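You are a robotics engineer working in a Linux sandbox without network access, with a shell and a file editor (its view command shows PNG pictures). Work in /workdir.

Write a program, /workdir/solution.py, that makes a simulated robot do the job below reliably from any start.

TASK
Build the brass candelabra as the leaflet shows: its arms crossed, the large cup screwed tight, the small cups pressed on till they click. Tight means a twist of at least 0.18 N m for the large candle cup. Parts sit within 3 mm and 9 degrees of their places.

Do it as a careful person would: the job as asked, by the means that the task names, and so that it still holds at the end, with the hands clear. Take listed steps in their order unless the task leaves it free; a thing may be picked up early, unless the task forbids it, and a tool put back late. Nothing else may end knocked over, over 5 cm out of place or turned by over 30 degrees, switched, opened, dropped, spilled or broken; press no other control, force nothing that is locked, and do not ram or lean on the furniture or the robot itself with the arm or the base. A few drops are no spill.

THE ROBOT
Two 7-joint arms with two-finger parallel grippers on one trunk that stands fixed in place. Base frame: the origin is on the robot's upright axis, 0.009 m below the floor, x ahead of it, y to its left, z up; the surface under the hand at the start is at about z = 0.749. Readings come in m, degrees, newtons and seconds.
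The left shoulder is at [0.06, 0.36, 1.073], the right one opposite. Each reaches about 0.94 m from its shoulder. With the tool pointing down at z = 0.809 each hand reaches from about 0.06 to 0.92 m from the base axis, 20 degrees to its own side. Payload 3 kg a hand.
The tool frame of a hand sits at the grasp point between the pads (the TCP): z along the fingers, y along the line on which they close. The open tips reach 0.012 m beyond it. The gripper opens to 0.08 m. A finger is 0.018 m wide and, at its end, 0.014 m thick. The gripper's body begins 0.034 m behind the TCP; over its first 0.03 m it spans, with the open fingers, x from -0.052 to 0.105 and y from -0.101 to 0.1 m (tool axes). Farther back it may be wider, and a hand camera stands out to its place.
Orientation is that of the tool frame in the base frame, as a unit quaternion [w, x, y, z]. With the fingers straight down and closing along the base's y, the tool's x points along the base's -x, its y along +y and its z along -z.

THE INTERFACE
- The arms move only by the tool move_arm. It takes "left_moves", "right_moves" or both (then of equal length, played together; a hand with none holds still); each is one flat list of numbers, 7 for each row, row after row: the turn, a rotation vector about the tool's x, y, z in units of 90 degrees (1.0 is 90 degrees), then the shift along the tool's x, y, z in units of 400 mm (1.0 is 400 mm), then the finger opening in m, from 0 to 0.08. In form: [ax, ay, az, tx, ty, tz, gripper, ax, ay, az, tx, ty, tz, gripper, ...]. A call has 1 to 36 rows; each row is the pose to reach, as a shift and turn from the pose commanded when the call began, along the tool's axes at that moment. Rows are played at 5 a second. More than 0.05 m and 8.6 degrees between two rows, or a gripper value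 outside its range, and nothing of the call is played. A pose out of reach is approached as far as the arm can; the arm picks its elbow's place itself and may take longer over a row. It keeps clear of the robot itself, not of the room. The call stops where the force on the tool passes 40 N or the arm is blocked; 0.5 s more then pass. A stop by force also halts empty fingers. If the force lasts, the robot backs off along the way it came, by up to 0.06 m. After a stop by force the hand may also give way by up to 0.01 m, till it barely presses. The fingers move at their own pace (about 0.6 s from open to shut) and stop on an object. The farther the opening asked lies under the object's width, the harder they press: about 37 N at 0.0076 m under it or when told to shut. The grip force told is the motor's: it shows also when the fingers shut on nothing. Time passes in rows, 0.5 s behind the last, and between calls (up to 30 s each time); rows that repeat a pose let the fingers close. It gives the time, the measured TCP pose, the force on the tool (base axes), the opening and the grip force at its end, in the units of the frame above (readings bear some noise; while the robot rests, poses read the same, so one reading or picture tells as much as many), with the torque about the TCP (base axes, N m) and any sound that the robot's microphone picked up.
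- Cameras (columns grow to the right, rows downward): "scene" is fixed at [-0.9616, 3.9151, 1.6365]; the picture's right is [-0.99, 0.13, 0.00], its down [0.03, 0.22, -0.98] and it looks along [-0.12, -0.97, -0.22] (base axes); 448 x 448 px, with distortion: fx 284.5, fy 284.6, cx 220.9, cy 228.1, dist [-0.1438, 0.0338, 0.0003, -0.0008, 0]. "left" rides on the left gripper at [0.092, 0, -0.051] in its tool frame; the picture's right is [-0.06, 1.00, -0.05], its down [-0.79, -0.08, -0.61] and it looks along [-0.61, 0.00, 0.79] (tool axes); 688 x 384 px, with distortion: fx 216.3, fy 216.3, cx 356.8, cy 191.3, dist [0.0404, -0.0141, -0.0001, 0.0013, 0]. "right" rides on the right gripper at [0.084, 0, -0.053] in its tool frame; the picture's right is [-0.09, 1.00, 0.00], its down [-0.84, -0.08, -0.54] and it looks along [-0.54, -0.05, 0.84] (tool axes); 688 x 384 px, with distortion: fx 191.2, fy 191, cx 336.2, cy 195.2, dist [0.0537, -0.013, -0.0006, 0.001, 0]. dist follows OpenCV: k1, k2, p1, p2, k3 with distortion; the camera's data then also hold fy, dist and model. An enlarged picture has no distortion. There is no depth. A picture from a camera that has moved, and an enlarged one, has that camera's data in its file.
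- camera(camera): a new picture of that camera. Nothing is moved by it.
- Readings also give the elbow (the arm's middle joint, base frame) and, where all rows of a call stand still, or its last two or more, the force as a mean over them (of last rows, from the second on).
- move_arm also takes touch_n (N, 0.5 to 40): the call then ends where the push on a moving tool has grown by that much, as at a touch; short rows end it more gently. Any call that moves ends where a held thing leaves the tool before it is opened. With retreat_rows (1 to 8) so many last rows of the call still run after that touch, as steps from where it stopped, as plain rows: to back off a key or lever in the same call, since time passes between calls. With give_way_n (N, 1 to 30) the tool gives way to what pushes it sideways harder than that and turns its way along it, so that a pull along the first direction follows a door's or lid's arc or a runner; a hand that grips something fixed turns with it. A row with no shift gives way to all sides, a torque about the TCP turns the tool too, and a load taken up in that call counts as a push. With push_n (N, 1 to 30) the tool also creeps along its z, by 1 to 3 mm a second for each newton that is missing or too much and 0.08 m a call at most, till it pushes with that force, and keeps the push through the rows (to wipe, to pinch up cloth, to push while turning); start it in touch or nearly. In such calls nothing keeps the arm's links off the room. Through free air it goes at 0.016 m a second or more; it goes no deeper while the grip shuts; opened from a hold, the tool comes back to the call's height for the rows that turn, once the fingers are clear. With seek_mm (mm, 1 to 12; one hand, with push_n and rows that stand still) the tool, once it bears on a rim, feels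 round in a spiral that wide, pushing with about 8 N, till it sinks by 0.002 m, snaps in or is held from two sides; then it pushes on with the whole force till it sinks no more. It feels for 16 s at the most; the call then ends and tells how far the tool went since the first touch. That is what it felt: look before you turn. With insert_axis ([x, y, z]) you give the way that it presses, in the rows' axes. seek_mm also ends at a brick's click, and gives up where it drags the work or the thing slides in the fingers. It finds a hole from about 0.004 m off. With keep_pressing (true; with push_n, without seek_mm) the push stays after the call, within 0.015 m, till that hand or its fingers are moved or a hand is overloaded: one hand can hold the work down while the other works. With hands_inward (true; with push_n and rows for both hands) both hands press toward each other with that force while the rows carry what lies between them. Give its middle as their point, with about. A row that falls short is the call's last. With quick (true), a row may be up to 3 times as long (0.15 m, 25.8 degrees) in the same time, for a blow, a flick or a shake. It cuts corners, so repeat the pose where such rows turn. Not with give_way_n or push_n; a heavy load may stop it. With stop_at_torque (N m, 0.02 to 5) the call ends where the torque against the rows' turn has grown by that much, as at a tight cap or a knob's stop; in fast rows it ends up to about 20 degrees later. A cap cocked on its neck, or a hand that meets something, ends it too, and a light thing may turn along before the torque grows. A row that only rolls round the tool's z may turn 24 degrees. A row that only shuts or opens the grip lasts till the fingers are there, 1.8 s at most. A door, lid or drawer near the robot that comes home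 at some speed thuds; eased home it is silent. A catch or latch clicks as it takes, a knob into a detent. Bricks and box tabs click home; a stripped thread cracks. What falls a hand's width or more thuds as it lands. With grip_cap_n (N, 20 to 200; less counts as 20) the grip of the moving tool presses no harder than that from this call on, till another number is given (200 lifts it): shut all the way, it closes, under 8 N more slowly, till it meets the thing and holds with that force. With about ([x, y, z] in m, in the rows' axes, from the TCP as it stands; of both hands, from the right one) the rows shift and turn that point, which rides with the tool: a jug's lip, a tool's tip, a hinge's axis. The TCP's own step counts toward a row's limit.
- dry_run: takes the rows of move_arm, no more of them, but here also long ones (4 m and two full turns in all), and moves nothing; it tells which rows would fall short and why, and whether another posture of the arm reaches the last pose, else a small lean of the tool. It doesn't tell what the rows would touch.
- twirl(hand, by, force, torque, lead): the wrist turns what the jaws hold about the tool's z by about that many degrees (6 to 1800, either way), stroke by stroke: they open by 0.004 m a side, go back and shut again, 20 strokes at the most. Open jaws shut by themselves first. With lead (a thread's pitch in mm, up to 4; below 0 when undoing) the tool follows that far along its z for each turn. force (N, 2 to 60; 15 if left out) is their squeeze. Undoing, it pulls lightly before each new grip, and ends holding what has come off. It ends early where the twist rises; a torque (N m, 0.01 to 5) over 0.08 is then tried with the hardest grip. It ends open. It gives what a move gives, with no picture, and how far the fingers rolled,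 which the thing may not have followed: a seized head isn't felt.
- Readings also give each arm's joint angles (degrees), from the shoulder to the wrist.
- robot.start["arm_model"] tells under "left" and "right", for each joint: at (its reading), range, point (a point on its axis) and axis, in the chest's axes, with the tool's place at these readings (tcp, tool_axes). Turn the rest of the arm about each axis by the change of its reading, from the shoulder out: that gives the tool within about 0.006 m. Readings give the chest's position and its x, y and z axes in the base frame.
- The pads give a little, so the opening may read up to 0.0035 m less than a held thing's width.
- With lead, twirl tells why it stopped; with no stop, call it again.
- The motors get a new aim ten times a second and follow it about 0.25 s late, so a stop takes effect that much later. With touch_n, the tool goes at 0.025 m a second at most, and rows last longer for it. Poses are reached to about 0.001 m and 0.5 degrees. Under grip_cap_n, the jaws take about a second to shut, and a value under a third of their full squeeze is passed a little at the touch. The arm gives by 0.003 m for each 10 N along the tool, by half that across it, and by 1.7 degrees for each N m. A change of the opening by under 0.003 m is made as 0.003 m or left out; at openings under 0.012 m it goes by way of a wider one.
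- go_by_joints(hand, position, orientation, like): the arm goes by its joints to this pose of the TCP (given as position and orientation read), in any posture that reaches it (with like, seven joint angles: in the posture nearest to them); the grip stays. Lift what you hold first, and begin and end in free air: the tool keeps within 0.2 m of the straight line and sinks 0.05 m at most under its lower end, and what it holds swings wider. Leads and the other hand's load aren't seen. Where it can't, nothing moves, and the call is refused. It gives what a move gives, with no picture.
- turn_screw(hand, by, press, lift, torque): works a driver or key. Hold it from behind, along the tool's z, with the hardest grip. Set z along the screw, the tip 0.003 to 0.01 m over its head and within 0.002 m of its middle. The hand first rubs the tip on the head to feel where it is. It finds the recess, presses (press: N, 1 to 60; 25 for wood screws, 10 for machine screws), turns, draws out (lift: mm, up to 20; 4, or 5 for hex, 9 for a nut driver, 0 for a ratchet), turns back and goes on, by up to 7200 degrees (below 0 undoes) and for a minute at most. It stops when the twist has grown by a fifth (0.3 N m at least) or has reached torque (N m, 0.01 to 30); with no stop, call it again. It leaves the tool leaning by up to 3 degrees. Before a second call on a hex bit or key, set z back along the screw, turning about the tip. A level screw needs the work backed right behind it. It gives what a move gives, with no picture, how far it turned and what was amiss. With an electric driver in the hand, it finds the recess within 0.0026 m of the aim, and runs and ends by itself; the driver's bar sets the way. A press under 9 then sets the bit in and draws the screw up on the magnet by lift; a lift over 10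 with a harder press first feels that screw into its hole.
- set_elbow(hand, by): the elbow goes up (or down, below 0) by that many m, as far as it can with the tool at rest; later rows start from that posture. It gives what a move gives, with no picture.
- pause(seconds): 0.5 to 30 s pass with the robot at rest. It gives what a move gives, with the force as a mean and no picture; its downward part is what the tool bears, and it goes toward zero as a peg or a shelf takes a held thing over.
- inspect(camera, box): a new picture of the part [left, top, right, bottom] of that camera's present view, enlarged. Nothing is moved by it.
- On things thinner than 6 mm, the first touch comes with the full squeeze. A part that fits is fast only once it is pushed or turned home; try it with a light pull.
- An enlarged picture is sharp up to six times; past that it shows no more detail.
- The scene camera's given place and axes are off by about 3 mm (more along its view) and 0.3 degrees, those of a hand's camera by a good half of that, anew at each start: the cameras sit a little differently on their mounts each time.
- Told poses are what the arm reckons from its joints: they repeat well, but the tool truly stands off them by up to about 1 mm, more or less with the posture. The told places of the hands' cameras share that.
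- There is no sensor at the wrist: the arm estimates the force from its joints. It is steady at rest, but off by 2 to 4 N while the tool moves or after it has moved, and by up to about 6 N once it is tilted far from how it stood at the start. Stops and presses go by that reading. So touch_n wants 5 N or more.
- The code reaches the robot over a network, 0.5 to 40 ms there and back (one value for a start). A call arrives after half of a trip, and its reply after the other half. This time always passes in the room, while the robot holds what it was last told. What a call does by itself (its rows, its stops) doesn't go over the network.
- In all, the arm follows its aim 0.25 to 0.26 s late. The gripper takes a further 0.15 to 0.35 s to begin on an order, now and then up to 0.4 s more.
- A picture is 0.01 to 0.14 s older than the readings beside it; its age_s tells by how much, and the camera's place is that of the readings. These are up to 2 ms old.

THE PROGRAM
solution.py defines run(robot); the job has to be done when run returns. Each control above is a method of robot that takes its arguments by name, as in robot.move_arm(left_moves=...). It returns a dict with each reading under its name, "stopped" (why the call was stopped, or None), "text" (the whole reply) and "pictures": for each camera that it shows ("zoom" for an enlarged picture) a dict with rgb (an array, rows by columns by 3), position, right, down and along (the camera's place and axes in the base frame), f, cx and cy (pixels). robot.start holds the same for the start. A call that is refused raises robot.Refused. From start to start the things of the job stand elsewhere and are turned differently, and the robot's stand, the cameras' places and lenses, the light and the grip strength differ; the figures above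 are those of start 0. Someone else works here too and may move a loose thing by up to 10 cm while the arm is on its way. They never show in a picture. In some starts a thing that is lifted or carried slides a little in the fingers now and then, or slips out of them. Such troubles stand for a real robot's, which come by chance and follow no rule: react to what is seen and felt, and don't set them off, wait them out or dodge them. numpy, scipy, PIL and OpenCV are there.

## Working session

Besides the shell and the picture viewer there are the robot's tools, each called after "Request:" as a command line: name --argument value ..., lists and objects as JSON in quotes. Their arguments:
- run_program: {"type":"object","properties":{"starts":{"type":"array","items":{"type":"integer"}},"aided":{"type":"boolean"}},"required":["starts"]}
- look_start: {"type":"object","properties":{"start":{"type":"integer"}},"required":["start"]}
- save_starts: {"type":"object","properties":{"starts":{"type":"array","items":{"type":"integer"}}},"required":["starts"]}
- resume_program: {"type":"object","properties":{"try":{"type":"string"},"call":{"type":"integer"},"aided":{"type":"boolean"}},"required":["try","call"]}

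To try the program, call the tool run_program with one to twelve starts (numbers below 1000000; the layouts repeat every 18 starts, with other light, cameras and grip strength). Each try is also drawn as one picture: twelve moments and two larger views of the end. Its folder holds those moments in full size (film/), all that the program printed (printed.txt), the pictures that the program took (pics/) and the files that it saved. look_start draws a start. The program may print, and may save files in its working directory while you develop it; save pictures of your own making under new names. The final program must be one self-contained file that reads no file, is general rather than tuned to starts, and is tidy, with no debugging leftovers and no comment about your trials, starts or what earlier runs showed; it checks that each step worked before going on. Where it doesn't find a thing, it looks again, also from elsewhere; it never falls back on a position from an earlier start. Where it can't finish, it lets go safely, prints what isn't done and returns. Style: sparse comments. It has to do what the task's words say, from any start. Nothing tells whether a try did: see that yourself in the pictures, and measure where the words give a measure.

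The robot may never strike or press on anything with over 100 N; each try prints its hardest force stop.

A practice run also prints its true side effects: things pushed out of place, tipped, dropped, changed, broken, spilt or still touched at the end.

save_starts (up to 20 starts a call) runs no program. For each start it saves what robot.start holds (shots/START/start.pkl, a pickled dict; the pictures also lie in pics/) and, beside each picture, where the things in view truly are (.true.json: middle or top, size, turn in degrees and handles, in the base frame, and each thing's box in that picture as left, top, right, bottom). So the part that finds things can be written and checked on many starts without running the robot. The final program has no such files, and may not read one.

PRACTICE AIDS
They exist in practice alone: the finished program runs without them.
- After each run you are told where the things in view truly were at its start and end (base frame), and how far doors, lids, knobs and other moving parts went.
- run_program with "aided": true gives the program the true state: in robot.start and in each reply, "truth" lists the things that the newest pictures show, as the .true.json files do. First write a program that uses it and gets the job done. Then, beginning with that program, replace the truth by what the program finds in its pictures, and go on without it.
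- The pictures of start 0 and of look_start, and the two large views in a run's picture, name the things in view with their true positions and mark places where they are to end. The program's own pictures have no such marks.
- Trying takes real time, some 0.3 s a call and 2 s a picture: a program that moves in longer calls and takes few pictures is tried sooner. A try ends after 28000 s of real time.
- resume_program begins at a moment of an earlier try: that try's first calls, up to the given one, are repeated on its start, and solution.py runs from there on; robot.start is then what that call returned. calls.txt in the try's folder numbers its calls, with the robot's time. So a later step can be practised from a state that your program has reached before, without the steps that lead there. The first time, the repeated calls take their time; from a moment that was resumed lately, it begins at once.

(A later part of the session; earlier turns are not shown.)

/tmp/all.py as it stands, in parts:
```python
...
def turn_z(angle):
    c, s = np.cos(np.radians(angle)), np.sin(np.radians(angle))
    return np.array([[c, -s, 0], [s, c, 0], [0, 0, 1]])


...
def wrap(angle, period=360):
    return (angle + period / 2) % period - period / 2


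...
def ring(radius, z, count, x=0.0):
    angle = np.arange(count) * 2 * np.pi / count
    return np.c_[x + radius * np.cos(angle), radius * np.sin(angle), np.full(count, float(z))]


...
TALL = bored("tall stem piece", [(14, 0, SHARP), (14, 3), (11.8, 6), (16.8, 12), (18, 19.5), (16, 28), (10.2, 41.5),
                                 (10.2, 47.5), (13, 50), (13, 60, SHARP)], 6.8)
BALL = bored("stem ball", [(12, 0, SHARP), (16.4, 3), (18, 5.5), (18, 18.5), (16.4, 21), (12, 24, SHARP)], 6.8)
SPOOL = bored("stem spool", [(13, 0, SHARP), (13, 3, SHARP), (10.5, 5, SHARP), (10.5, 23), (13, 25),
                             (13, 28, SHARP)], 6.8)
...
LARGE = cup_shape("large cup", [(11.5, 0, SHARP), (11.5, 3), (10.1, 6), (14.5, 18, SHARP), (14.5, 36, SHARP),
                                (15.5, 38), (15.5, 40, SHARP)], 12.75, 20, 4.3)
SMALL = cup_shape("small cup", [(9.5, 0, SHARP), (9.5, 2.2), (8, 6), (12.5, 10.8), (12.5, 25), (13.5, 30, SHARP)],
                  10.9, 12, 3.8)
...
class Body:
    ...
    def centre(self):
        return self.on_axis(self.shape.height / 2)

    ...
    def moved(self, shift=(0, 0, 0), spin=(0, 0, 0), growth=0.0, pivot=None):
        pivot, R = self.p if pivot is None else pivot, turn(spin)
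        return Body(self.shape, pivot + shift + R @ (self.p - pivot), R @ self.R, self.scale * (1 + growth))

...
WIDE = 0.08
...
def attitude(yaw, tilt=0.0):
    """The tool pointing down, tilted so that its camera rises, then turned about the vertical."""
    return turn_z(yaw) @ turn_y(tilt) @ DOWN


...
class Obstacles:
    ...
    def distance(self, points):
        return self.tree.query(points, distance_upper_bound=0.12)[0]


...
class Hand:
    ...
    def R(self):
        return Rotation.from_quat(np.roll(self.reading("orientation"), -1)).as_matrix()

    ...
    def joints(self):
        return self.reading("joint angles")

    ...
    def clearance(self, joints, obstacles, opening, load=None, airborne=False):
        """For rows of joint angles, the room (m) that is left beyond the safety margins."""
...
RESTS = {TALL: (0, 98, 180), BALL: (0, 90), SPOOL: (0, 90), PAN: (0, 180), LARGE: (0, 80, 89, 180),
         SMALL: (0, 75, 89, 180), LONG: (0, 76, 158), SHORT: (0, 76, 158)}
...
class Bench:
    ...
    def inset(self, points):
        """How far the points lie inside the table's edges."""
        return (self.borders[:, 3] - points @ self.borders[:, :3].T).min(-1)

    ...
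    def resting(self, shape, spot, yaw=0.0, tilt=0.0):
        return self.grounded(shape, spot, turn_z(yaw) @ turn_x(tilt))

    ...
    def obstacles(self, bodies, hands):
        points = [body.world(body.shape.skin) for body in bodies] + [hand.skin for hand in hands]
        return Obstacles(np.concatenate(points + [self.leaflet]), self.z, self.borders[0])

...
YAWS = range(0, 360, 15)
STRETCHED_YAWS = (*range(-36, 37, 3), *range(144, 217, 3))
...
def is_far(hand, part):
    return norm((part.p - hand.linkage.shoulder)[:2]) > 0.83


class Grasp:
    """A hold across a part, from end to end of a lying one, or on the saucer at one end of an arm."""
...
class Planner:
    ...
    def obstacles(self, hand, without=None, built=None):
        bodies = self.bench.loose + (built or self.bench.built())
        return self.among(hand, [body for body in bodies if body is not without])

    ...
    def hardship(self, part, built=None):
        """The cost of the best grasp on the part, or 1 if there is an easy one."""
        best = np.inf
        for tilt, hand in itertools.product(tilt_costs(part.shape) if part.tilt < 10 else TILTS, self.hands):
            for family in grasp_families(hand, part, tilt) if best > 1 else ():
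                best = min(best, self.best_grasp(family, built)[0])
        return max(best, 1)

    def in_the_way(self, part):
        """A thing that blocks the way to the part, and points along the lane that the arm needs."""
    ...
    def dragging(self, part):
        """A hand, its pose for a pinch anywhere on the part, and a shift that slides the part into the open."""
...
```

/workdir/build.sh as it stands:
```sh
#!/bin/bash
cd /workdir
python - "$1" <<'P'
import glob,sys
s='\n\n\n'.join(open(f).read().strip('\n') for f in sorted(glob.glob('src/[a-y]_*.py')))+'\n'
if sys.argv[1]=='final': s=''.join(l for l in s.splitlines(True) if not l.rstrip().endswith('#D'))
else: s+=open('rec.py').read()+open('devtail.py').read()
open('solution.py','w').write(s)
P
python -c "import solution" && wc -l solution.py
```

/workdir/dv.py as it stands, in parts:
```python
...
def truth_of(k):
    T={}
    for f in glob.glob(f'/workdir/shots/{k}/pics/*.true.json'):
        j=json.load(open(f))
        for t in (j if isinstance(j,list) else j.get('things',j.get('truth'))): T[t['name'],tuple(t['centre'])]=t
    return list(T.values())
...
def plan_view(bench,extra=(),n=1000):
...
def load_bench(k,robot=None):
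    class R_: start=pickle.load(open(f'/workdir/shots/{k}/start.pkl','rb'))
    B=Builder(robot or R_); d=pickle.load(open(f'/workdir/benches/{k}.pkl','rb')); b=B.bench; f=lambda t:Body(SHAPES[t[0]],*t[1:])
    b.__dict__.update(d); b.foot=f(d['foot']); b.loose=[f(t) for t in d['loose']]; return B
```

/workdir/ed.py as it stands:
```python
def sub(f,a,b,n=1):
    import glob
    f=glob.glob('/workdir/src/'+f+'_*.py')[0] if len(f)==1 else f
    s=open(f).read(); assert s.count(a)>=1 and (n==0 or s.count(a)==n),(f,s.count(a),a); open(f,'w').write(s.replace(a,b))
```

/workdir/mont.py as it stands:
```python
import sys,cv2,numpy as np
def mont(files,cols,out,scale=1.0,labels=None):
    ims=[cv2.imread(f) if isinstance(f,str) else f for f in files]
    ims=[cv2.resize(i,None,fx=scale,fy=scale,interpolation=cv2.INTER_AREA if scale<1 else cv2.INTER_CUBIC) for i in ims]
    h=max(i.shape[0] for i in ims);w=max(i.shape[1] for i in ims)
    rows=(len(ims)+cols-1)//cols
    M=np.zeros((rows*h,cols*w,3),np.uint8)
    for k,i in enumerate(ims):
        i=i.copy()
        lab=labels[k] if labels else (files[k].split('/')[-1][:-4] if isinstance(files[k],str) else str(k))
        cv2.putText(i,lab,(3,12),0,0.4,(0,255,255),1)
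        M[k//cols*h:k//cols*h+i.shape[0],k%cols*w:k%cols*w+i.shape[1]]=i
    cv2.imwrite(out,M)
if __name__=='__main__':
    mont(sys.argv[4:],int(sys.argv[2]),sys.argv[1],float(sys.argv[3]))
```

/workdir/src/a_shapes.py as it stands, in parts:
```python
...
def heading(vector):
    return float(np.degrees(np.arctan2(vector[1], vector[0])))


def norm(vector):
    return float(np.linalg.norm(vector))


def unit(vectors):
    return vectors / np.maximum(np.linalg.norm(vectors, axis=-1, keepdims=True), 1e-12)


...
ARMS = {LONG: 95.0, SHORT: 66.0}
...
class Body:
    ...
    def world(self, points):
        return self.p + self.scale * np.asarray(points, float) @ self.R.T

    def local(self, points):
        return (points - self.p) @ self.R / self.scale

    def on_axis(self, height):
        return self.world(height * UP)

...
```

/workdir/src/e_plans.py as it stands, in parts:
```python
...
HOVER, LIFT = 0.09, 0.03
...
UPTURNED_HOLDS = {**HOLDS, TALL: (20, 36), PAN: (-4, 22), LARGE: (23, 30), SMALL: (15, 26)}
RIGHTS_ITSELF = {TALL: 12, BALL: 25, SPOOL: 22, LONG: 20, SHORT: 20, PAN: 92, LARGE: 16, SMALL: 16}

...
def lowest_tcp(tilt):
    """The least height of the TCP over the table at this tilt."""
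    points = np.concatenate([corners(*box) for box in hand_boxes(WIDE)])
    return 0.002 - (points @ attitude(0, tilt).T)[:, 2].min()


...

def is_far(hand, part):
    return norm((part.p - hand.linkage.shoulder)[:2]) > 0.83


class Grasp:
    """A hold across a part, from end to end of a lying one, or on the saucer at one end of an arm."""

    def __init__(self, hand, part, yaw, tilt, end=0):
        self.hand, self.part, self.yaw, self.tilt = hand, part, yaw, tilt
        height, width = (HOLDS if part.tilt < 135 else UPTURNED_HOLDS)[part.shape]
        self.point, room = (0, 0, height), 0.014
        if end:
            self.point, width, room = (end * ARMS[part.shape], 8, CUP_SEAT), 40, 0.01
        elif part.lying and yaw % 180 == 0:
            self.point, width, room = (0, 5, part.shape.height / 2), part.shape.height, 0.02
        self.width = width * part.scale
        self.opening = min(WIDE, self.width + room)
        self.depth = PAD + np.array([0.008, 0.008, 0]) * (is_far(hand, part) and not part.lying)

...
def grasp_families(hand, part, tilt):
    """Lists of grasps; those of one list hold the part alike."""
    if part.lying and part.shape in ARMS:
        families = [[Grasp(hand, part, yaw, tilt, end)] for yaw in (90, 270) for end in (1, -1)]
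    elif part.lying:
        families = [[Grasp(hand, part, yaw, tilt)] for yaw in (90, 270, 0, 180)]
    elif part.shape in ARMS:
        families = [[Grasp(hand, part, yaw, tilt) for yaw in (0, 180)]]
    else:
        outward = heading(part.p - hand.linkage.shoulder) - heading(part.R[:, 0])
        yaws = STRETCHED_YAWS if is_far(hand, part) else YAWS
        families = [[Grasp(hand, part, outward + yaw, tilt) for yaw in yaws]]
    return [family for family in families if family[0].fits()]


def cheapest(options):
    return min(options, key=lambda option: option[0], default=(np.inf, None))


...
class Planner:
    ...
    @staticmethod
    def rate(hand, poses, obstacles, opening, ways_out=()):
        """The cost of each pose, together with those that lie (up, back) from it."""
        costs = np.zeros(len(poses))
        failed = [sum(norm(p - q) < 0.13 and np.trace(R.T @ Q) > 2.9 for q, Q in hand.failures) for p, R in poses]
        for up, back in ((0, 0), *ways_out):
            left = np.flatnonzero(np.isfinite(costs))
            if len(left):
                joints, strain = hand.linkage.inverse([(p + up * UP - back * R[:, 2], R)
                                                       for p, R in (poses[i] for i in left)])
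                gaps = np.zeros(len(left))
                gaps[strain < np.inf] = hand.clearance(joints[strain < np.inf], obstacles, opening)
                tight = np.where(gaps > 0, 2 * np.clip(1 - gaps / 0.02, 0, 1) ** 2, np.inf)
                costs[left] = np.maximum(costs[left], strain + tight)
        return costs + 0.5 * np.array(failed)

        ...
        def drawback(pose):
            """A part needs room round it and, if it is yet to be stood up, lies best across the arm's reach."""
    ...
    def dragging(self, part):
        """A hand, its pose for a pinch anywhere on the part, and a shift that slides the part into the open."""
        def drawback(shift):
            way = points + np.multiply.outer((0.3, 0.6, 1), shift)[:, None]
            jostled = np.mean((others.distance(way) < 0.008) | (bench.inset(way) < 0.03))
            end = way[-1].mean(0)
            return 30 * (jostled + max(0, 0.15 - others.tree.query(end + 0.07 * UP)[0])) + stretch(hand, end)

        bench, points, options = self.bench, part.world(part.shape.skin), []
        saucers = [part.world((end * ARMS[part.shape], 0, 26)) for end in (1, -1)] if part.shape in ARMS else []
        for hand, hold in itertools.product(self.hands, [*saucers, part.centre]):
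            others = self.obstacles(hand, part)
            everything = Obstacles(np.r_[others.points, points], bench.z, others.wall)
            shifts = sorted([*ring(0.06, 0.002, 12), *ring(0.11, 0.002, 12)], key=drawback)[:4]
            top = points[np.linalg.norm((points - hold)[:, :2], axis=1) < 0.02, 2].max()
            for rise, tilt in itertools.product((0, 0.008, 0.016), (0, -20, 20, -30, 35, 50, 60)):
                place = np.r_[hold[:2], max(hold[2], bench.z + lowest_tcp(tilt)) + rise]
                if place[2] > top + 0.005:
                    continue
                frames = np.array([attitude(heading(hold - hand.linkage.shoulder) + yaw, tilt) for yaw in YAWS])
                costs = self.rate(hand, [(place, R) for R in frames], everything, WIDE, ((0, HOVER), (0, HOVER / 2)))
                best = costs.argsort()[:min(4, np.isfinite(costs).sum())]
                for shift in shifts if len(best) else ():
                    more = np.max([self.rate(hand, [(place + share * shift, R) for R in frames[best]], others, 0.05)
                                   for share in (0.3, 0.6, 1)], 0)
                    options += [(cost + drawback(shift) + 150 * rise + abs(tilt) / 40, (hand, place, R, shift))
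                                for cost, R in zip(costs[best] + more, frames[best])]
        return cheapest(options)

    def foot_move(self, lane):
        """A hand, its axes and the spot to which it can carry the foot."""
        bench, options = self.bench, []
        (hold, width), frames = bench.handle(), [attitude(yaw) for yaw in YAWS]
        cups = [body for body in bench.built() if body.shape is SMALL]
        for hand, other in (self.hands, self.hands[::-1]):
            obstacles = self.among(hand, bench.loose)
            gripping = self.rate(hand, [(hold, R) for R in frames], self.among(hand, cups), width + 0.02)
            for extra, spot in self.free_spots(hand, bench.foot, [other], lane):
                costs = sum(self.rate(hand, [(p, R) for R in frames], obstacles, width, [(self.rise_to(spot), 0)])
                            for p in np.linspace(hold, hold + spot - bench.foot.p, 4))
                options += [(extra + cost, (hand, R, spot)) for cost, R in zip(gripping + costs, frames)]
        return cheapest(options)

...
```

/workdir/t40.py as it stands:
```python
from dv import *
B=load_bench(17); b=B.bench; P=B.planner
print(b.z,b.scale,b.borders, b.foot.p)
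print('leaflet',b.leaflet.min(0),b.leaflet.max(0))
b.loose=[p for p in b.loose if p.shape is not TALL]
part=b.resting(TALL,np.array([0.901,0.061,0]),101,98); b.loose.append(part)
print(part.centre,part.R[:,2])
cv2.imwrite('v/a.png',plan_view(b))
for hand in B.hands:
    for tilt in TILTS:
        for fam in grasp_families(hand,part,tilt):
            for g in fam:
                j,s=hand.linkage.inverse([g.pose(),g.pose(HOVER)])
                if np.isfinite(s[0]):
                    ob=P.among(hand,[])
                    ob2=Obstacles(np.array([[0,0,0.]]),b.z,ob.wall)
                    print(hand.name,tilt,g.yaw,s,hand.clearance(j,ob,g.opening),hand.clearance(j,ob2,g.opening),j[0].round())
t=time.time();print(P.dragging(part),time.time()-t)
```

```bash
cd /workdir && cat ed.py && python - <<'E'
from ed import sub
sub('e','''        bench, points, options = self.bench, part.world(part.shape.skin), []
        saucers = [part.world((end * ARMS[part.shape], 0, 26)) for end in (1, -1)] if part.shape in ARMS else []
        for hand, hold in itertools.product(self.hands, [*saucers, part.centre]):
            others = self.obstacles(hand, part)
''','''        bench, points, options = self.bench, part.world(part.shape.skin), []
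        for hand, hold in ((hand, hold) for hand in self.hands for hold in pinch_points(hand, part)):
            others, yaws = self.obstacles(hand, part), yaws_for(hand, hold)
''')
sub('e','''                frames = np.array([attitude(heading(hold - hand.linkage.shoulder) + yaw, tilt) for yaw in YAWS])
''','''                frames = np.array([attitude(yaw, tilt) for yaw in yaws])
''')
sub('e','''def is_far(hand, part):
    return norm((part.p - hand.linkage.shoulder)[:2]) > 0.83
''','''def is_far(hand, spot):
    return norm((spot - hand.linkage.shoulder)[:2]) > 0.83


def yaws_for(hand, spot):
    return heading(spot - hand.linkage.shoulder) + np.array(STRETCHED_YAWS if is_far(hand, spot) else YAWS)


def pinch_points(hand, part):
    """Where a part may be taken to drag it: its middle, its saucers and, far out, its nearest end."""
    yield part.centre
    if part.shape in ARMS:
        yield from (part.world((end * ARMS[part.shape], 0, 26)) for end in (1, -1))
    elif is_far(hand, part.centre):
        nearest = min(part.world(part.shape.skin), key=lambda point: norm((point - hand.linkage.shoulder)[:2]))
        middle = part.on_axis(np.clip(part.local(nearest)[2], 8, part.shape.height - 8))
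        yield middle + 0.006 * unit((hand.linkage.shoulder - middle) * [1, 1, 0])
''')
sub('e','(is_far(hand, part) and not part.lying)','(is_far(hand, part.p) and not part.lying)')
sub('e','''        outward = heading(part.p - hand.linkage.shoulder) - heading(part.R[:, 0])
        yaws = STRETCHED_YAWS if is_far(hand, part) else YAWS
        families = [[Grasp(hand, part, outward + yaw, tilt) for yaw in yaws]]
''','''        families = [[Grasp(hand, part, yaw - heading(part.R[:, 0]), tilt) for yaw in yaws_for(hand, part.p)]]
''')
E
grep -n "def local" -A4 src/a_shapes.py; grep -n "def on_axis" -A3 src/a_shapes.py; grep -n "def comes_near" -A3 src/a_shapes.py; python t40.py
```

```text
def sub(f,a,b,n=1):
    import glob
    f=glob.glob('/workdir/src/'+f+'_*.py')[0] if len(f)==1 else f
    s=open(f).read(); assert s.count(a)>=1 and (n==0 or s.count(a)==n),(f,s.count(a),a); open(f,'w').write(s.replace(a,b))
272:    def local(self, points):
273-        return (points - self.p) @ self.R / self.scale
274-
275-    def on_axis(self, height):
276-        return self.world(height * UP)
275:    def on_axis(self, height):
276-        return self.world(height * UP)
277-
278-    @property
294:    def comes_near(self, point, distance):
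295-        return np.linalg.norm((self.world(self.shape.skin) - point)[:, :2], axis=1).min() < distance
296-
297-    def resembles(self, other):
0.7404576651628987 0.0009802735578759044 [[ 0.996  -0.0896  0.      0.9546]
 [ 0.0896  0.996   0.      0.7529]
 [-0.996   0.0896  0.     -0.2683]
 [-0.0896 -0.996   0.      0.4731]] [0.552  0.1019 0.7405]
leaflet [ 0.636 -0.504  0.744] [ 0.948 -0.     1.032]
[0.901  0.061  0.7572] [ 0.9721  0.189  -0.1392]
(np.float64(8.733158887258917), (<dv.Hand object at 0x7fa073818050>, array([0.8744, 0.059 , 0.7602]), array([[ 0.4361, -0.7347,  0.5197],
       [-0.4723, -0.6784, -0.5628],
       [ 0.766 ,  0.    , -0.6428]]), array([-0.055 ,  0.0953,  0.002 ]))) 0.9935188293457031
```

```bash
cd /workdir && cat > t42.py <<'E'
from dv import *
k=int(sys.argv[1]); B=load_bench(k); b=B.bench; P=B.planner
rng=np.random.default_rng(k); base=list(b.loose); res=[]
im=plan_view(b)
t0=time.time()
for x in np.arange(0.28,0.99,0.04):
  for y in np.arange(-0.72,0.75,0.04):
    sh=[TALL,BALL,SPOOL,LARGE,SMALL][rng.integers(5)]
    part=b.resting(sh,np.array([x,y,0]),rng.uniform(0,360),RESTS[sh][1])
    pts=part.world(sh.skin); b.loose=list(base)
    if b.inset(pts).min()<0 or P.obstacles(B.hands[0]).distance(pts).min()<0.008: continue
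    if cKDTree(b.leaflet[:,:2]).query(part.centre[:2])[0]<0.012: continue
    b.loose=base+[part]
    if min(norm((part.centre-h.linkage.shoulder)[:2]) for h in B.hands)>0.93: r=4
    elif np.isfinite(P.hardship(part)): r=0
    elif np.isfinite(P.dragging(part)[0]): r=1
    else:
        try: P.in_the_way(part); r=2
        except NoWay: r=3
    res.append((x,y,sh.name,r))
    cv2.circle(im,(int((0.8-y)*800),int((1.2-x)*800)),7,[(0,255,0),(255,255,0),(255,0,0),(0,0,255),(90,90,90)][r],-1)
cv2.imwrite(f'v/cov{k}.png',im); print(collections.Counter(r[3] for r in res),time.time()-t0)
print([r for r in res if r[3]==3])
E
(OMP_NUM_THREADS=1 python t42.py 17 > v/c17.txt 2>&1 &) ; OMP_NUM_THREADS=1 python t42.py 4; sleep 20; cat v/c17.txt; python -c "
import cv2,numpy as np
cv2.imwrite('v/a.png',np.vstack([cv2.imread('v/cov17.png')[100:820],cv2.imread('v/cov4.png')[50:700]]))"
```

```text
Counter({0: 245, 1: 19, 3: 17, 4: 5, 2: 1}) 77.14662790298462
[(np.float64(0.7199999999999998), np.float64(-0.3199999999999996), 'stem spool', 3), (np.float64(0.8799999999999997), np.float64(6.661338147750939e-16), 'stem spool', 3), (np.float64(0.9199999999999997), np.float64(-0.47999999999999976), 'stem ball', 3), (np.float64(0.9199999999999997), np.float64(0.0400000000000007), 'large cup', 3), (np.float64(0.9199999999999997), np.float64(0.08000000000000074), 'stem spool', 3), (np.float64(0.9199999999999997), np.float64(0.12000000000000077), 'stem spool', 3), (np.float64(0.9599999999999997), np.float64(-0.5599999999999998), 'stem spool', 3), (np.float64(0.9599999999999997), np.float64(-0.5199999999999998), 'stem ball', 3), (np.float64(0.9599999999999997), np.float64(-0.47999999999999976), 'stem spool', 3), (np.float64(0.9599999999999997), np.float64(0.1600000000000008), 'large cup', 3), (np.float64(0.9599999999999997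), np.float64(0.20000000000000084), 'large cup', 3), (np.float64(0.9599999999999997), np.float64(0.24000000000000088), 'small cup', 3), (np.float64(0.9599999999999997), np.float64(0.2800000000000009), 'small cup', 3), (np.float64(0.9599999999999997), np.float64(0.32000000000000095), 'stem spool', 3), (np.float64(0.9599999999999997), np.float64(0.44000000000000106), 'stem spool', 3), (np.float64(0.9599999999999997), np.float64(0.5200000000000011), 'large cup', 3), (np.float64(0.9599999999999997), np.float64(0.5600000000000012), 'stem spool', 3)]
Counter({0: 298, 1: 12, 3: 12, 4: 3}) 62.44839262962341
[(np.float64(0.7999999999999998), np.float64(-0.5199999999999998), 'small cup', 3), (np.float64(0.8399999999999997), np.float64(6.661338147750939e-16), 'small cup', 3), (np.float64(0.9199999999999997), np.float64(0.0400000000000007), 'tall stem piece', 3), (np.float64(0.9199999999999997), np.float64(0.08000000000000074), 'stem spool', 3), (np.float64(0.9599999999999997), np.float64(0.24000000000000088), 'stem spool', 3), (np.float64(0.9599999999999997), np.float64(0.2800000000000009), 'large cup', 3), (np.float64(0.9599999999999997), np.float64(0.360000000000001), 'small cup', 3), (np.float64(0.9599999999999997), np.float64(0.400000000000001), 'stem spool', 3), (np.float64(0.9599999999999997), np.float64(0.44000000000000106), 'tall stem piece', 3), (np.float64(0.9599999999999997), np.float64(0.4800000000000011), 'stem ball', 3), (np.float64(0.9599999999999997), np.float64(0.5200000000000011), 'stem ball', 3), (np.float64(0.9599999999999997), np.float64(0.5600000000000012), 'stem spool', 3)]
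```

View /workdir/v/a.png

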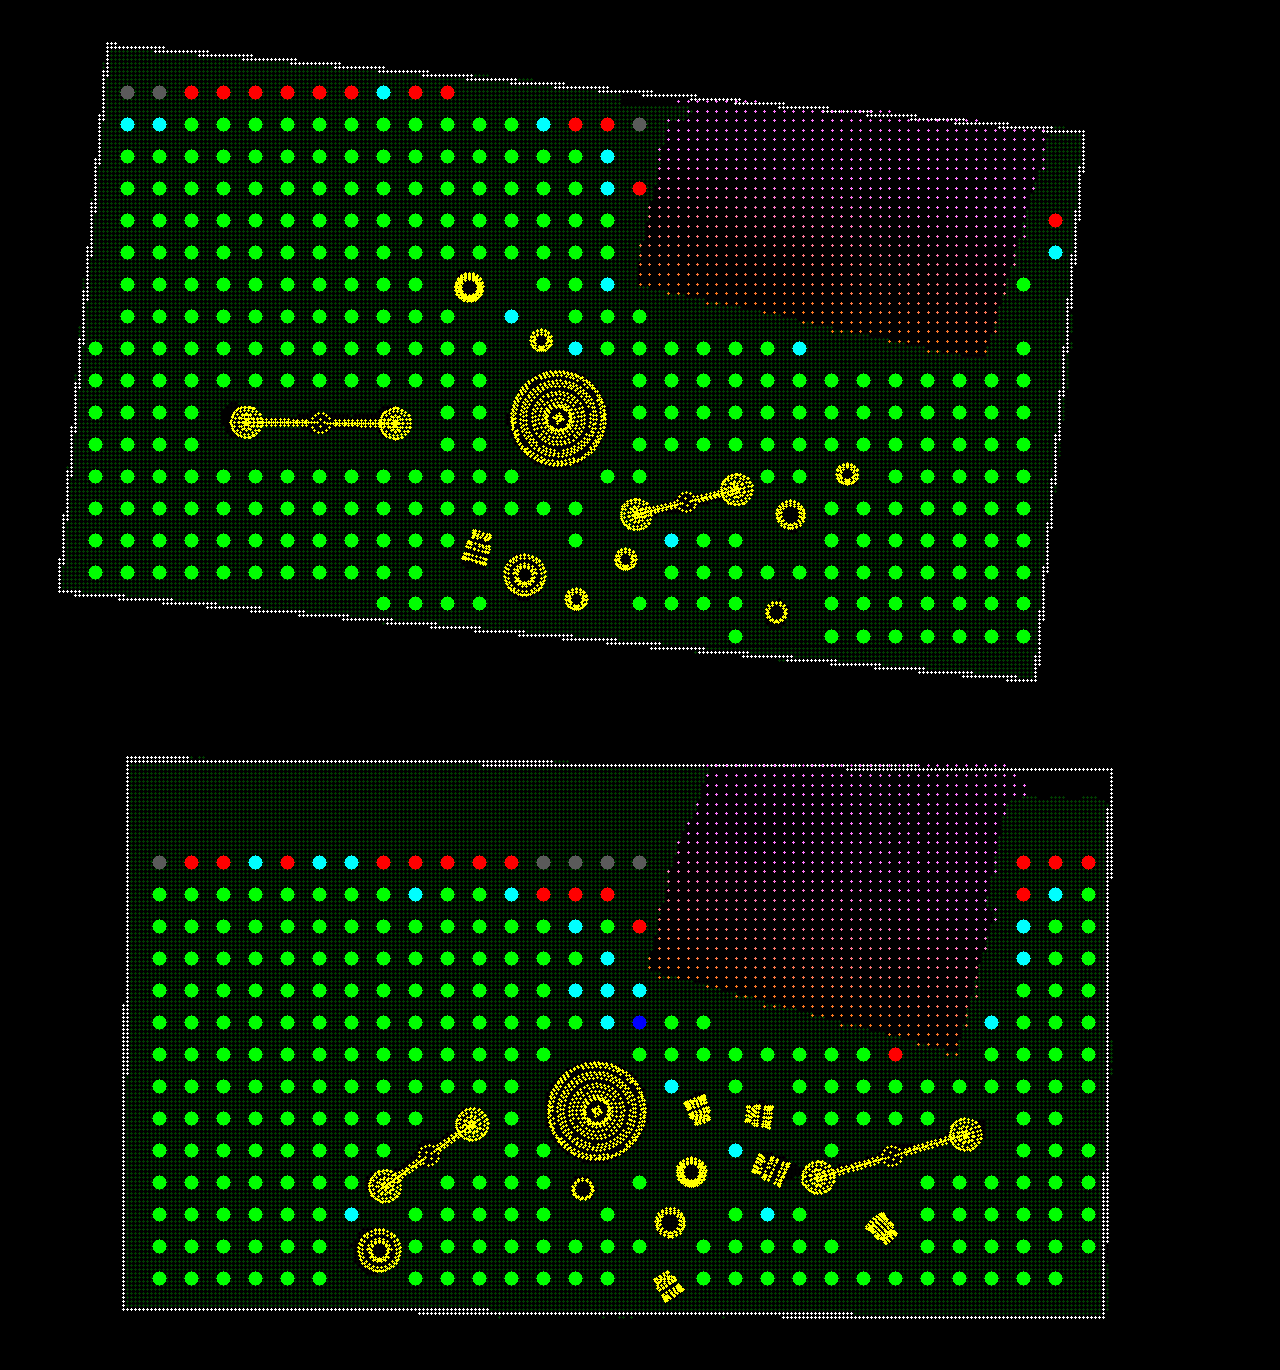

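```bash
cd /workdir && cat > t43.py <<'E'
from dv import *
for k in map(int,sys.argv[1:]):
  B=load_bench(k); b=B.bench; P=B.planner
  T=[t for t in truth_of(k) if 'leaflet' in t['name'] or 'card' in t['name'] or 'instr' in t['name']]
  T=min(T,key=lambda t:abs(t['centre'][1]+0.25)); 
  rng=np.random.default_rng(k); base=[]; res=[]
  g=b.leaflet[b.leaflet[:,2]<b.z+0.011]
  yaw=wrap(T['yaw'],90); f=turn_z(yaw)[:,0]; s=turn_z(yaw)[:,1]; c=np.array(T['centre'])
  print(k,T['size'],round(T['yaw']),'model front',np.percentile((g-c)@f,[0,2]),'sides',((g-c)@s).min(),((g-c)@s).max())
  depth=sorted(T['size'][:2])[0]
  for u in np.linspace(-0.2,0.2,21):
    sh=[TALL,BALL,SPOOL,LARGE,SMALL][rng.integers(5)]
    part=b.resting(sh,c+u*s,rng.uniform(0,360),RESTS[sh][1])
    pts=part.world(sh.skin)
    pen=(((pts-c)@f)+depth/2-(pts[:,2]-b.z)/1.5).max()
    part=part.moved(-pen*f); b.loose=[part]
    if np.isfinite(P.hardship(part)): r=0
    elif np.isfinite(P.dragging(part)[0]): r=1
    else:
        try: P.in_the_way(part); r=2
        except NoWay: r=3
    res.append(r if r<3 else (sh.name,round(min(norm((part.centre-h.linkage.shoulder)[:2]) for h in B.hands),2)))
  print('  ',res)
E
(OMP_NUM_THREADS=1 python t43.py 0 1 2 3 4 5 6 > v/c17.txt 2>&1 &) ; OMP_NUM_THREADS=1 python t43.py 8 10 11 13 14 16 17; sleep 20; cat v/c17.txt
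```

```text
Traceback (most recent call last):
  File "/workdir/t43.py", line 9, in <module>
    print(k,T['size'],round(T['yaw']),'model front',np.percentile((g-c)@f,[0,2]),'sides',((g-c)@s).min(),((g-c)@s).max())
                                                    ~~~~~~~~~~~~~^^^^^^^^^^^^^^^
IndexError: index -1 is out of bounds for axis 0 with size 0
```

```bash
cd /workdir && cat v/c17.txt; pkill -f t43.py; sed -i 's/b.z+0.011/b.leaflet[:,2].min()+0.001/; s/print(k,T/print(k,round(b.leaflet[:,2].min()-b.z,3),T/' t43.py; (OMP_NUM_THREADS=1 python -u t43.py 0 1 2 3 4 5 6 > v/c17.txt 2>&1 &) ; OMP_NUM_THREADS=1 python t43.py 8 10 11 13 14 16 17; sleep 20; cat v/c17.txt
```

```text
8 0.011 [0.395, 0.181, 0.249] -105 model front [-0.1004 -0.0943] sides -0.20407912665490618 0.20637995742663712
   [0, 1, ('large cup', 0.62), 1, ('stem spool', 0.63), ('stem spool', 0.64), ('stem spool', 0.65), ('stem spool', 0.65), 1, 1, 1, ('stem spool', 0.69), 1, ('large cup', 0.71), ('stem spool', 0.72), 1, 1, ('tall stem piece', 0.75), ('small cup', 0.77), ('stem ball', 0.78), 1]
10 -0.004 [0.424, 0.195, 0.268] -90 model front [-0.09 -0.09] sides -0.215 0.217
   [0, 0, 0, 1, 0, 0, 0, 0, 0, 0, 1, 0, 0, 0, 0, 0, 0, 0, 0, 0, 0]
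11 -0.003 [0.416, 0.191, 0.263] -104 model front [-0.0993 -0.0933] sides -0.3323380228969767 0.21778053174335335
   [0, 0, 1, 0, 1, 0, 1, 0, 1, 1, 1, 1, 1, 1, 1, 0, 1, 1, 1, 1, 1]
13 0.005 [0.448, 0.206, 0.283] -100 model front [-0.1074 -0.099 ] sides -0.29039931603522495 0.22886535093496269
   [1, 1, 1, 1, 1, 1, 1, 1, 1, 0, 1, 1, 1, 1, 0, 1, 0, 1, 0, 1, 1]
14 -0.001 [0.44, 0.202, 0.278] -108 model front [-0.1098 -0.1011] sides -0.22654044020676992 0.24793157448131314
   [1, 0, 1, 1, 0, 0, 0, 1, 0, 1, 1, 1, 1, 2, 1, 2, 2, ('large cup', 0.81), ('tall stem piece', 0.8), ('small cup', 0.82), 2]
16 -0.001 [0.438, 0.201, 0.277] -92 model front [-0.1046 -0.096 ] sides -0.2339589677772181 0.2226008372643496
   [1, 1, 1, 0, 1, ('small cup', 0.59), 1, 0, 0, 0, 0, 1, 0, 0, 1, 1, 1, 0, 1, ('stem spool', 0.69), 1]
17 0.004 [0.443, 0.203, 0.28] -102 model front [-0.1075 -0.0991] sides -0.24378591735134214 0.23071481158051085
   [1, 1, 1, 1, 1, 0, 1, 0, 0, 1, 1, 0, 1, 1, 1, ('stem spool', 0.67), 1, 1, 1, ('stem ball', 0.72), 1]
0 -0.006 [0.407, 0.187, 0.257] -108 model front [-0.0992 -0.0922] sides -0.25785023370815996 0.2163337145818794
   [0, 0, 0, 1, 0, 1, 1, 1, 1, 0, 1, 1, 0, 0, 0, 0, 1, 1, 0, 0, 1]
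1 0.007 [0.406, 0.186, 0.256] -95 model front [-0.0989 -0.0917] sides -0.2545665820905529 0.21001057712485038
   [1, 1, 1, 1, 1, ('small cup', 0.6), 0, 1, 0, 1, 1, 1, 0, 0, 0, 1, 0, ('small cup', 0.66), 1, 1, ('stem spool', 0.69)]
2 0.003 [0.393, 0.18, 0.248] -108 model front [-0.099 -0.091] sides -0.2040660020027236 0.20221800991015212
   [0, 1, ('stem spool', 0.66), 0, 1, 1, ('stem ball', 0.7), 1, 0, ('stem spool', 0.72), ('stem ball', 0.73), 0, ('stem ball', 0.76), 1, 1, 1, ('small cup', 0.8), ('stem ball', 0.81), 1, 1, 1]
Traceback (most recent call last):
  File "/workdir/t43.py", line 5, in <module>
    T=min(T,key=lambda t:abs(t['centre'][1]+0.25));
ValueError: min() iterable argument is empty
```

```bash
cd /workdir && python - <<'E'
from ed import sub
s=open('src/e_plans.py').read()
a=s.index('def pinch_points'); b=s.index('class Grasp')
s=s[:a]+'''def pinch_points(part):
    """Where a part may be taken to drag it: in the middle or, if it is long, at either end."""
    if part.shape in ARMS:
        return [part.centre, *(part.world((end * ARMS[part.shape], 0, 26)) for end in (1, -1))]
    return [part.centre, *map(part.on_axis, (12, TALL.height - 10) if part.shape is TALL else ())]


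'''+s[b:]
a=s.index('        bench, points, options = self.bench, part.world(part.shape.skin), []'); b=s.index('    def foot_move')
s=s[:a]+'''        bench, points, best = self.bench, part.world(part.shape.skin), (np.inf, None)
        for hand, hold in itertools.product(self.hands, pinch_points(part)):
            others = self.obstacles(hand, part)
            everything = Obstacles(np.r_[others.points, points], bench.z, others.wall)
            shifts = sorted([*ring(0.06, 0.002, 12), *ring(0.11, 0.002, 12)], key=drawback)[:4]
            top = points[np.linalg.norm((points - hold)[:, :2], axis=1) < 0.02, 2].max()
            for (rise, short), tilt in itertools.product(PINCHES, (0, -20, 20, -30, 35, 50, 60)):
                place = np.r_[hold[:2], max(hold[2], bench.z + lowest_tcp(tilt)) + rise]
                extra = 150 * np.hypot(rise, short) + abs(tilt) / 40
                if place[2] > top + 0.005 or extra + drawback(shifts[0]) > best[0]:
                    continue
                poses = [(place + short * np.sign(tilt) * turn_z(yaw)[:, 0], attitude(yaw, tilt))
                         for yaw in yaws_for(hand, hold)]
                costs = self.rate(hand, poses, everything, WIDE, ((0, HOVER), (0, HOVER / 2)))
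                for i, shift in itertools.product(costs.argsort()[:min(4, np.isfinite(costs).sum())], shifts):
                    p, R = poses[i]
                    more = self.rate(hand, [(p + share * shift, R) for share in (0.3, 0.6, 1)], others, 0.05).max()
                    best = cheapest([best, (extra + costs[i] + more + drawback(shift), (hand, p, R, shift))])
        return best

'''+s[b:]
open('src/e_plans.py','w').write(s)
sub('e','''RIGHTS_ITSELF =''','''# How far over and short of a part the TCP may stay (m), where there is room for the finger tips only.
PINCHES = ((0, 0), (0.008, 0), (0, 0.009), (0.007, 0.008), (0.016, 0))
RIGHTS_ITSELF =''')
E
python t40.py; sed -i 's/^  T=min(T/  if not T: continue\n  T=min(T/' t43.py; (OMP_NUM_THREADS=1 python -u t43.py 0 1 2 3 4 5 6 > v/c17.txt 2>&1 &) ; OMP_NUM_THREADS=1 python t43.py 8 10 11 13 14 16 17; sleep 10; cat v/c17.txt
```

```text
0.7404576651628987 0.0009802735578759044 [[ 0.996  -0.0896  0.      0.9546]
 [ 0.0896  0.996   0.      0.7529]
 [-0.996   0.0896  0.     -0.2683]
 [-0.0896 -0.996   0.      0.4731]] [0.552  0.1019 0.7405]
leaflet [ 0.636 -0.504  0.744] [ 0.948 -0.     1.032]
[0.901  0.061  0.7572] [ 0.9721  0.189  -0.1392]
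(np.float64(9.474979365006181), (<dv.Hand object at 0x7efde33e41a0>, array([0.8784, 0.0635, 0.7666]), array([[ 0.4371, -0.7332,  0.521 ],
       [-0.4713, -0.6801, -0.5616],
       [ 0.766 ,  0.    , -0.6428]]), array([-0.055 ,  0.0953,  0.002 ]))) 2.606477737426758
8 0.011 [0.395, 0.181, 0.249] -105 model front [-0.1004 -0.0943] sides -0.20407912665490618 0.20637995742663712
   [0, 1, 1, 1, 1, 1, ('stem spool', 0.65), ('stem spool', 0.65), 1, 1, 1, 1, ('stem spool', 0.7), 1, 1, 1, 1, 1, 1, 1, 1]
10 -0.004 [0.424, 0.195, 0.268] -90 model front [-0.09 -0.09] sides -0.215 0.217
   [0, 0, 0, 1, 0, 0, 0, 0, 0, 0, 1, 0, 0, 0, 0, 0, 0, 0, 0, 0, 0]
11 -0.003 [0.416, 0.191, 0.263] -104 model front [-0.0993 -0.0933] sides -0.3323380228969767 0.21778053174335335
   [0, 0, 1, 0, 1, 0, 1, 0, 1, 1, 1, 1, 1, 1, 1, 0, 1, 1, 1, 1, 1]
13 0.005 [0.448, 0.206, 0.283] -100 model front [-0.1074 -0.099 ] sides -0.29039931603522495 0.22886535093496269
   [1, 1, 1, 1, 1, 1, 1, 1, 1, 0, 1, 1, 1, 1, 0, 1, 0, 1, 0, 1, 1]
14 -0.001 [0.44, 0.202, 0.278] -108 model front [-0.1098 -0.1011] sides -0.22654044020676992 0.24793157448131314
   [1, 0, 1, 1, 0, 0, 0, 1, 0, 1, 1, 1, 1, 2, 1, 2, 2, ('large cup', 0.81), 1, ('small cup', 0.82), 1]
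16 -0.001 [0.438, 0.201, 0.277] -92 model front [-0.1046 -0.096 ] sides -0.2339589677772181 0.2226008372643496
   [1, 1, 1, 0, 1, 1, 1, 0, 0, 0, 0, 1, 0, 0, 1, 1, 1, 0, 1, ('stem spool', 0.69), 1]
17 0.004 [0.443, 0.203, 0.28] -102 model front [-0.1075 -0.0991] sides -0.24378591735134214 0.23071481158051085
   [1, 1, 1, 1, 1, 0, 1, 0, 0, 1, 1, 0, 1, 1, 1, 1, 1, 1, 1, 1, 1]
0 -0.006 [0.407, 0.187, 0.257] -108 model front [-0.0992 -0.0922] sides -0.25785023370815996 0.2163337145818794
   [0, 0, 0, 1, 0, 1, 1, 1, 1, 0, 1, 1, 0, 0, 0, 0, 1, 1, 0, 0, 1]
1 0.007 [0.406, 0.186, 0.256] -95 model front [-0.0989 -0.0917] sides -0.2545665820905529 0.21001057712485038
   [1, 1, 1, 1, 1, ('small cup', 0.6), 0, 1, 0, 1, 1, 1, 0, 0, 0, 1, 0, 1, 1, 1, ('stem spool', 0.69)]
2 0.003 [0.393, 0.18, 0.248] -108 model front [-0.099 -0.091] sides -0.2040660020027236 0.20221800991015212
   [0, 1, 1, 0, 1, 1, 1, 1, 0, 1, 1, 0, 1, 1, ('stem spool', 0.78), 1, 1, 1, 1, ('large cup', 0.83), 2]
6 0.014 [0.408, 0.187, 0.258] -83 model front [-0.1  -0.09] sides -0.2627759095485566 0.2144753848017346
   [0, 1, 1, 1, 1, 1, 1, 0, 1, 0, 1, 1, 1, 1, 1, 1, 1, 1, 1, 1, 1]
```

```bash
cd /workdir && cp src/e_plans.py /tmp/e_noslack.py && python - <<'E'
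from ed import sub
sub('e','''    def rate(hand, poses, obstacles, opening, ways_out=()):
        """The cost of each pose, together with those that lie (up, back) from it."""''','''    def rate(hand, poses, obstacles, opening, ways_out=(), slack=0.0):
        """The cost of each pose, together with those that lie (up, back) from it; slack narrows the margins."""''')
sub('e','hand.clearance(joints[strain < np.inf], obstacles, opening)\n','hand.clearance(joints[strain < np.inf], obstacles, opening) + slack\n')
sub('e','''                costs = self.rate(hand, poses, everything, WIDE, ((0, HOVER), (0, HOVER / 2)))
''','''                costs = np.maximum(self.rate(hand, poses, others, WIDE, way_in, 0.004),
                                   self.rate(hand, poses, itself, WIDE, way_in))
''')
sub('e','''            others = self.obstacles(hand, part)
            everything = Obstacles(np.r_[others.points, points], bench.z, others.wall)
''','''            others = self.obstacles(hand, part)
''')
sub('e','''part.world(part.shape.skin), (np.inf, None)
''','''part.world(part.shape.skin), (np.inf, None)
        itself, way_in = Obstacles(points, bench.z, bench.borders[0]), ((0, HOVER), (0, HOVER / 2))
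''')
sub('e','''                    more = self.rate(hand, [(p + share * shift, R) for share in (0.3, 0.6, 1)], others, 0.05).max()
                    best = cheapest([best, (extra + costs[i] + more + drawback(shift), (hand, p, R, shift))])
''','''                    more = self.rate(hand, [(p + k * shift, R) for k in (0.3, 0.6, 1)], others, 0.05).max()
                    best = cheapest([best, (extra + costs[i] + more + drawback(shift), (hand, p, R, shift))])
''')
E
python t40.py;  (OMP_NUM_THREADS=1 python -u t43.py 1 2 > v/c17.txt 2>&1 &) ; OMP_NUM_THREADS=1 python t43.py 8 14 16; sleep 1; cat v/c17.txt
```

```text
0.7404576651628987 0.0009802735578759044 [[ 0.996  -0.0896  0.      0.9546]
 [ 0.0896  0.996   0.      0.7529]
 [-0.996   0.0896  0.     -0.2683]
 [-0.0896 -0.996   0.      0.4731]] [0.552  0.1019 0.7405]
leaflet [ 0.636 -0.504  0.744] [ 0.948 -0.     1.032]
[0.901  0.061  0.7572] [ 0.9721  0.189  -0.1392]
(np.float64(9.450976100834744), (<dv.Hand object at 0x7f51039541a0>, array([0.8781, 0.0632, 0.7666]), array([[ 0.4612, -0.6966,  0.5496],
       [-0.4477, -0.7175, -0.5336],
       [ 0.766 ,  0.    , -0.6428]]), array([-0.055 ,  0.0953,  0.002 ]))) 3.798938035964966
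8 0.011 [0.395, 0.181, 0.249] -105 model front [-0.1004 -0.0943] sides -0.20407912665490618 0.20637995742663712
   [0, 1, 1, 1, 1, 1, 1, 1, 1, 1, 1, 1, 1, 1, 1, 1, 1, 1, 1, 1, 1]
14 -0.001 [0.44, 0.202, 0.278] -108 model front [-0.1098 -0.1011] sides -0.22654044020676992 0.24793157448131314
   [1, 0, 1, 1, 0, 0, 0, 1, 0, 1, 1, 1, 1, 1, 1, 1, 1, 1, 1, 1, 1]
16 -0.001 [0.438, 0.201, 0.277] -92 model front [-0.1046 -0.096 ] sides -0.2339589677772181 0.2226008372643496
   [1, 1, 1, 0, 1, 1, 1, 0, 0, 0, 0, 1, 0, 0, 1, 1, 1, 0, 1, 1, 1]
1 0.007 [0.406, 0.186, 0.256] -95 model front [-0.0989 -0.0917] sides -0.2545665820905529 0.21001057712485038
   [1, 1, 1, 1, 1, 1, 0, 1, 0, 1, 1, 1, 0, 0, 0, 1, 0, 1, 1, 1, 1]
2 0.003 [0.393, 0.18, 0.248] -108 model front [-0.099 -0.091] sides -0.2040660020027236 0.20221800991015212
   [0, 1, 1, 0, 1, 1, 1, 1, 0, 1, 1, 0, 1, 1, 1, 1, 1, 1, 1, 1, 1]
```

```bash
cd /workdir && python - <<'E'
from ed import sub
sub('g','''            blocker, lane = self.planner.in_the_way(parts[0])
''','''            try:
                blocker, lane = self.planner.in_the_way(parts[0])
            except NoWay:
                self.bench.loose.remove(parts[0])
                raise
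''')
E
./build.sh; cat devtail.py rec.py sab4.py
```

```text
2143 solution.py

import traceback as _tb
np.set_printoptions(precision=4,suppress=True,linewidth=200)
_ROB=[None]; _OUT=[]
def _f(a):
    if isinstance(a,np.ndarray) and a.ndim==0: a=float(a)
    if isinstance(a,(float,np.floating)): return '%.4g'%a
    if isinstance(a,np.ndarray): return '['+' '.join('%.4f'%v if np.abs(a).max()<1.5 and np.abs(a).max()>0.7 and len(a)==3 and a[2]>0.7 else '%.2f'%v for v in a)+']'
    return str(a)
def dbg(*a):
    t=[l[2]['time'] for l in _ROB[0].log[-20:] if 'time' in l[2]]
    _OUT.append('%d %.0f '%(len(_ROB[0].log)-1,t[-1] if t else 0)+' '.join(map(_f,a)))
_run=run
def run(robot):
    robot=_ROB[0]=_Rec(robot); t=_tm.process_time()
    try: _run(robot)
    except Exception: _OUT.append(_tb.format_exc()); print('CRASH',_OUT[-1][-300:])
    finally:
        for i,(n,kw,r) in enumerate(robot.log):
            odd=[l[:110] for l in r.get('text','').split('\n') if any(w in l for w in('heard','leant','slid','slip','left the'))]+([r['refused']] if 'refused' in r else [])
            if odd: _OUT.append(f'{i} {n} {odd}')
        open('dbg.txt','w').write('\n'.join(_OUT)+'\ncpu %.0f\n'%(_tm.process_time()-t)); robot.save()
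        print([l.split()[0]+' '+' '.join(l.split()[2:]).replace('TROUBLE ','').replace('the ','').replace(' out of fingers','')[:36] for l in _OUT if 'TROUBLE' in l or 'DRAG' in l or 'MOVE FOOT' in l][:14])

import pickle as _pk, time as _tm
class _Rec:
    def __init__(s,r):
        s.tag=None; s.r=r; s.start=r.start; s.Refused=r.Refused; s.log=[('start',{},s.strip(r.start))]; s.tag=None
    def strip(s,d):
        d=dict(d); d['pictures']={k:{a:b for a,b in v.items() if a!='rgb'} for k,v in d.get('pictures',{}).items()}; d['tag']=getattr(s,'tag',None); return d
    def __getattr__(s,n):
        def f(**kw):
            try: r=getattr(s.r,n)(**kw)
            except s.Refused as e: s.log.append((n,kw,{'refused':str(e)})); raise
            s.log.append((n,kw,s.strip(r))); return r
        return f
    def save(s): _pk.dump(s.log,open('log.pkl','wb'))
KIND={'foot':FOOT,'tall':TALL,'ball':BALL,'long':LONG,'spool':SPOOL,'short c':SHORT,'pan':PAN,'large':LARGE,'small':SMALL}
def body_of(t,S):
    ks=[k for k in KIND if k in t['name']]
    if not ks: return None
    sh=KIND[ks[0]]; R=turn_z(t['yaw'])@turn_x(t['tilt'])
    return Body(sh,np.array(t['centre'])-R[:,2]*sh.height/2*S,R,S)

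# dev only: put parts down in awkward poses, to exercise the recovery
import random as _rnd
_S={}; _mount=Builder.mount
def _drop(B,h,poses,what):
    ob=B.planner.obstacles(h); c=B.planner.rate(h,poses,ob,0.07)
    J,_=h.linkage.inverse(poses); c=c+np.where(h.clearance(J,ob,h.opening,h.load,True)>0.002,0,np.inf)+np.array([30*p[2]+_rnd.random() for p,R in poses])
    B.travel(h,*chosen(cheapest(zip(c,poses)),'sab'))
    dbg('SABOTAGE',what,h.load.carried(h.p,h.R).centre,h.load.carried(h.p,h.R).tilt); h.load=None; h.set_grip(h.opening+0.015); h.act('pause',seconds=1); h.way_out=0.04; h.withdraw()
def _m(B):
    b=B.bench; sh=B.missing()[0]; P=B.planner
    if sh in _S or sh not in (LONG,SHORT,PAN,SMALL,SPOOL): return _mount(B)
    B.scout.survey(B.missing()); part=b.all_of(sh)[0]
    mode=_rnd.choice({LONG:['foot','foot','over'],SHORT:['foot','leaf','over'],PAN:['leaf','over','foot'],SMALL:['foot'],SPOOL:['foot','none']}[sh])
    if mode=='none': _S[sh]=1; return
    if mode=='over':
        gs=[[Grasp(h,part,y,t,e)] for h in B.hands for y in (90,270) for e in (1,-1) for t in (-45,-35)] if sh in ARMS else [[Grasp(h,part,y,-30) for y in YAWS] for h in B.hands]
    else: gs=[f for h in B.hands for t in (0,20,-20,30) for f in grasp_families(h,part,t)]
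    _S[sh]=1; g=chosen(cheapest(map(P.best_grasp,gs)),'sab'); h=g.hand
    if mode=='over' and sh in ARMS: g.point=(g.point[0],0,30)
    B.pick(g); L=h.load
    if mode=='over': poses=[(s+z*UP-attitude(y,t)@L.centre,attitude(y,t)) for _,s in P.free_spots(h,L.carried(h.p,h.R),[h]) for y in YAWS for z in (0.07,0.1,0.13) for t in [88]]
    else:
        if mode=='foot': S=[b.foot.p+r for z in (0.045,0.06,0.08) for r in ring(0.085 if sh in ARMS else 0.048,z,12)]
        else: low=b.leaflet[np.abs(b.leaflet[:,2]-b.z-0.02)<0.007]; low=low[low[:,0]<low[:,0].min()+0.04]; low=np.array([low[low[:,1]==y][0] for y in np.unique(low[:,1])])[2:-2:3]; S=[q+[dx,0,z] for q in low for dx,z in((-0.01,0.05),(0,0.08),(0,0.12))]
        poses=[(s-attitude(y,g.tilt+t)@L.centre,attitude(y,g.tilt+t)) for s in S for y in YAWS for t in (0,25,-25)]
    _drop(B,h,poses,sh.name+' '+mode)
Builder.mount=_m
```

Request:
resume_program --try "032_start4013" --call 121 --aided true

```text
start 4013: the program ran to its end; ended at 152 s after 0 calls; force stops 0; side effects: none; picture: runs/033_start4013/film.png
truly, at the start (base frame, m): tall stem piece middle [0.717, 0.213, 0.77], turned 158.0 degrees; copper-banded stem ball middle [0.43, -0.187, 0.752], turned -94.0 degrees; long candelabra arm middle [0.548, 0.399, 0.758], turned -91.0 degrees; short candelabra arm middle [0.446, -0.057, 0.758], turned 104.0 degrees; drip pan middle [0.357, 0.146, 0.747], turned -134.0 degrees; large candle cup middle [0.391, 0.204, 0.755], turned -106.0 degrees; small candle cup middle [0.648, 0.123, 0.755], turned -79.0 degrees; small candle cup middle [0.326, 0.081, 0.755], turned 140.0 degrees; small candle cup middle [0.376, 0.019, 0.755], turned -147.0 degrees; small candle cup middle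 [0.48, -0.259, 0.755], turned 54.0 degrees; candelabra leaflet middle [0.771, -0.235, 0.88], turned -102.0 degrees; candelabra foot middle [0.552, 0.102, 0.841], turned -146.0 degrees
truly, at the end (base frame, m): tall stem piece middle [0.901, 0.061, 0.756], turned 101.0 degrees; copper-banded stem ball middle [0.43, -0.187, 0.752], turned -94.0 degrees; long candelabra arm middle [0.548, 0.399, 0.758], turned -91.0 degrees; short stem spool middle [0.309, -0.171, 0.754], turned -168.0 degrees; short candelabra arm middle [0.446, -0.057, 0.758], turned 104.0 degrees; drip pan middle [0.357, 0.146, 0.747], turned -134.0 degrees; large candle cup middle [0.391, 0.204, 0.755], turned -106.0 degrees; small candle cup middle [0.679, 0.349, 0.755], turned -12.0 degrees; small candle cup middle [0.326, 0.081, 0.755], turned 140.0 degrees; small candle cup middle [0.376, 0.019, 0.755], turned -147.0 degrees; small candle cup middle [0.48, -0.259, 0.755], turned 54.0 degrees; candelabra foot middle [0.552, 0.102, 0.841], turned -146.0 degrees
CRASH 
    self.hands = [Hand(name, self.link) for name in HANDS]
                  ~~~~^^^^^^^^^^^^^^^^^
  File "solution.py", line 744, in __init__
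    self.lens = camera_of(start["pictures"][name]).carried(-self.R.T @ self.p, self.R.T)
                          ~~~~~~~~~~~~~~~~~^^^^^^
KeyError: 'left'

[]
```

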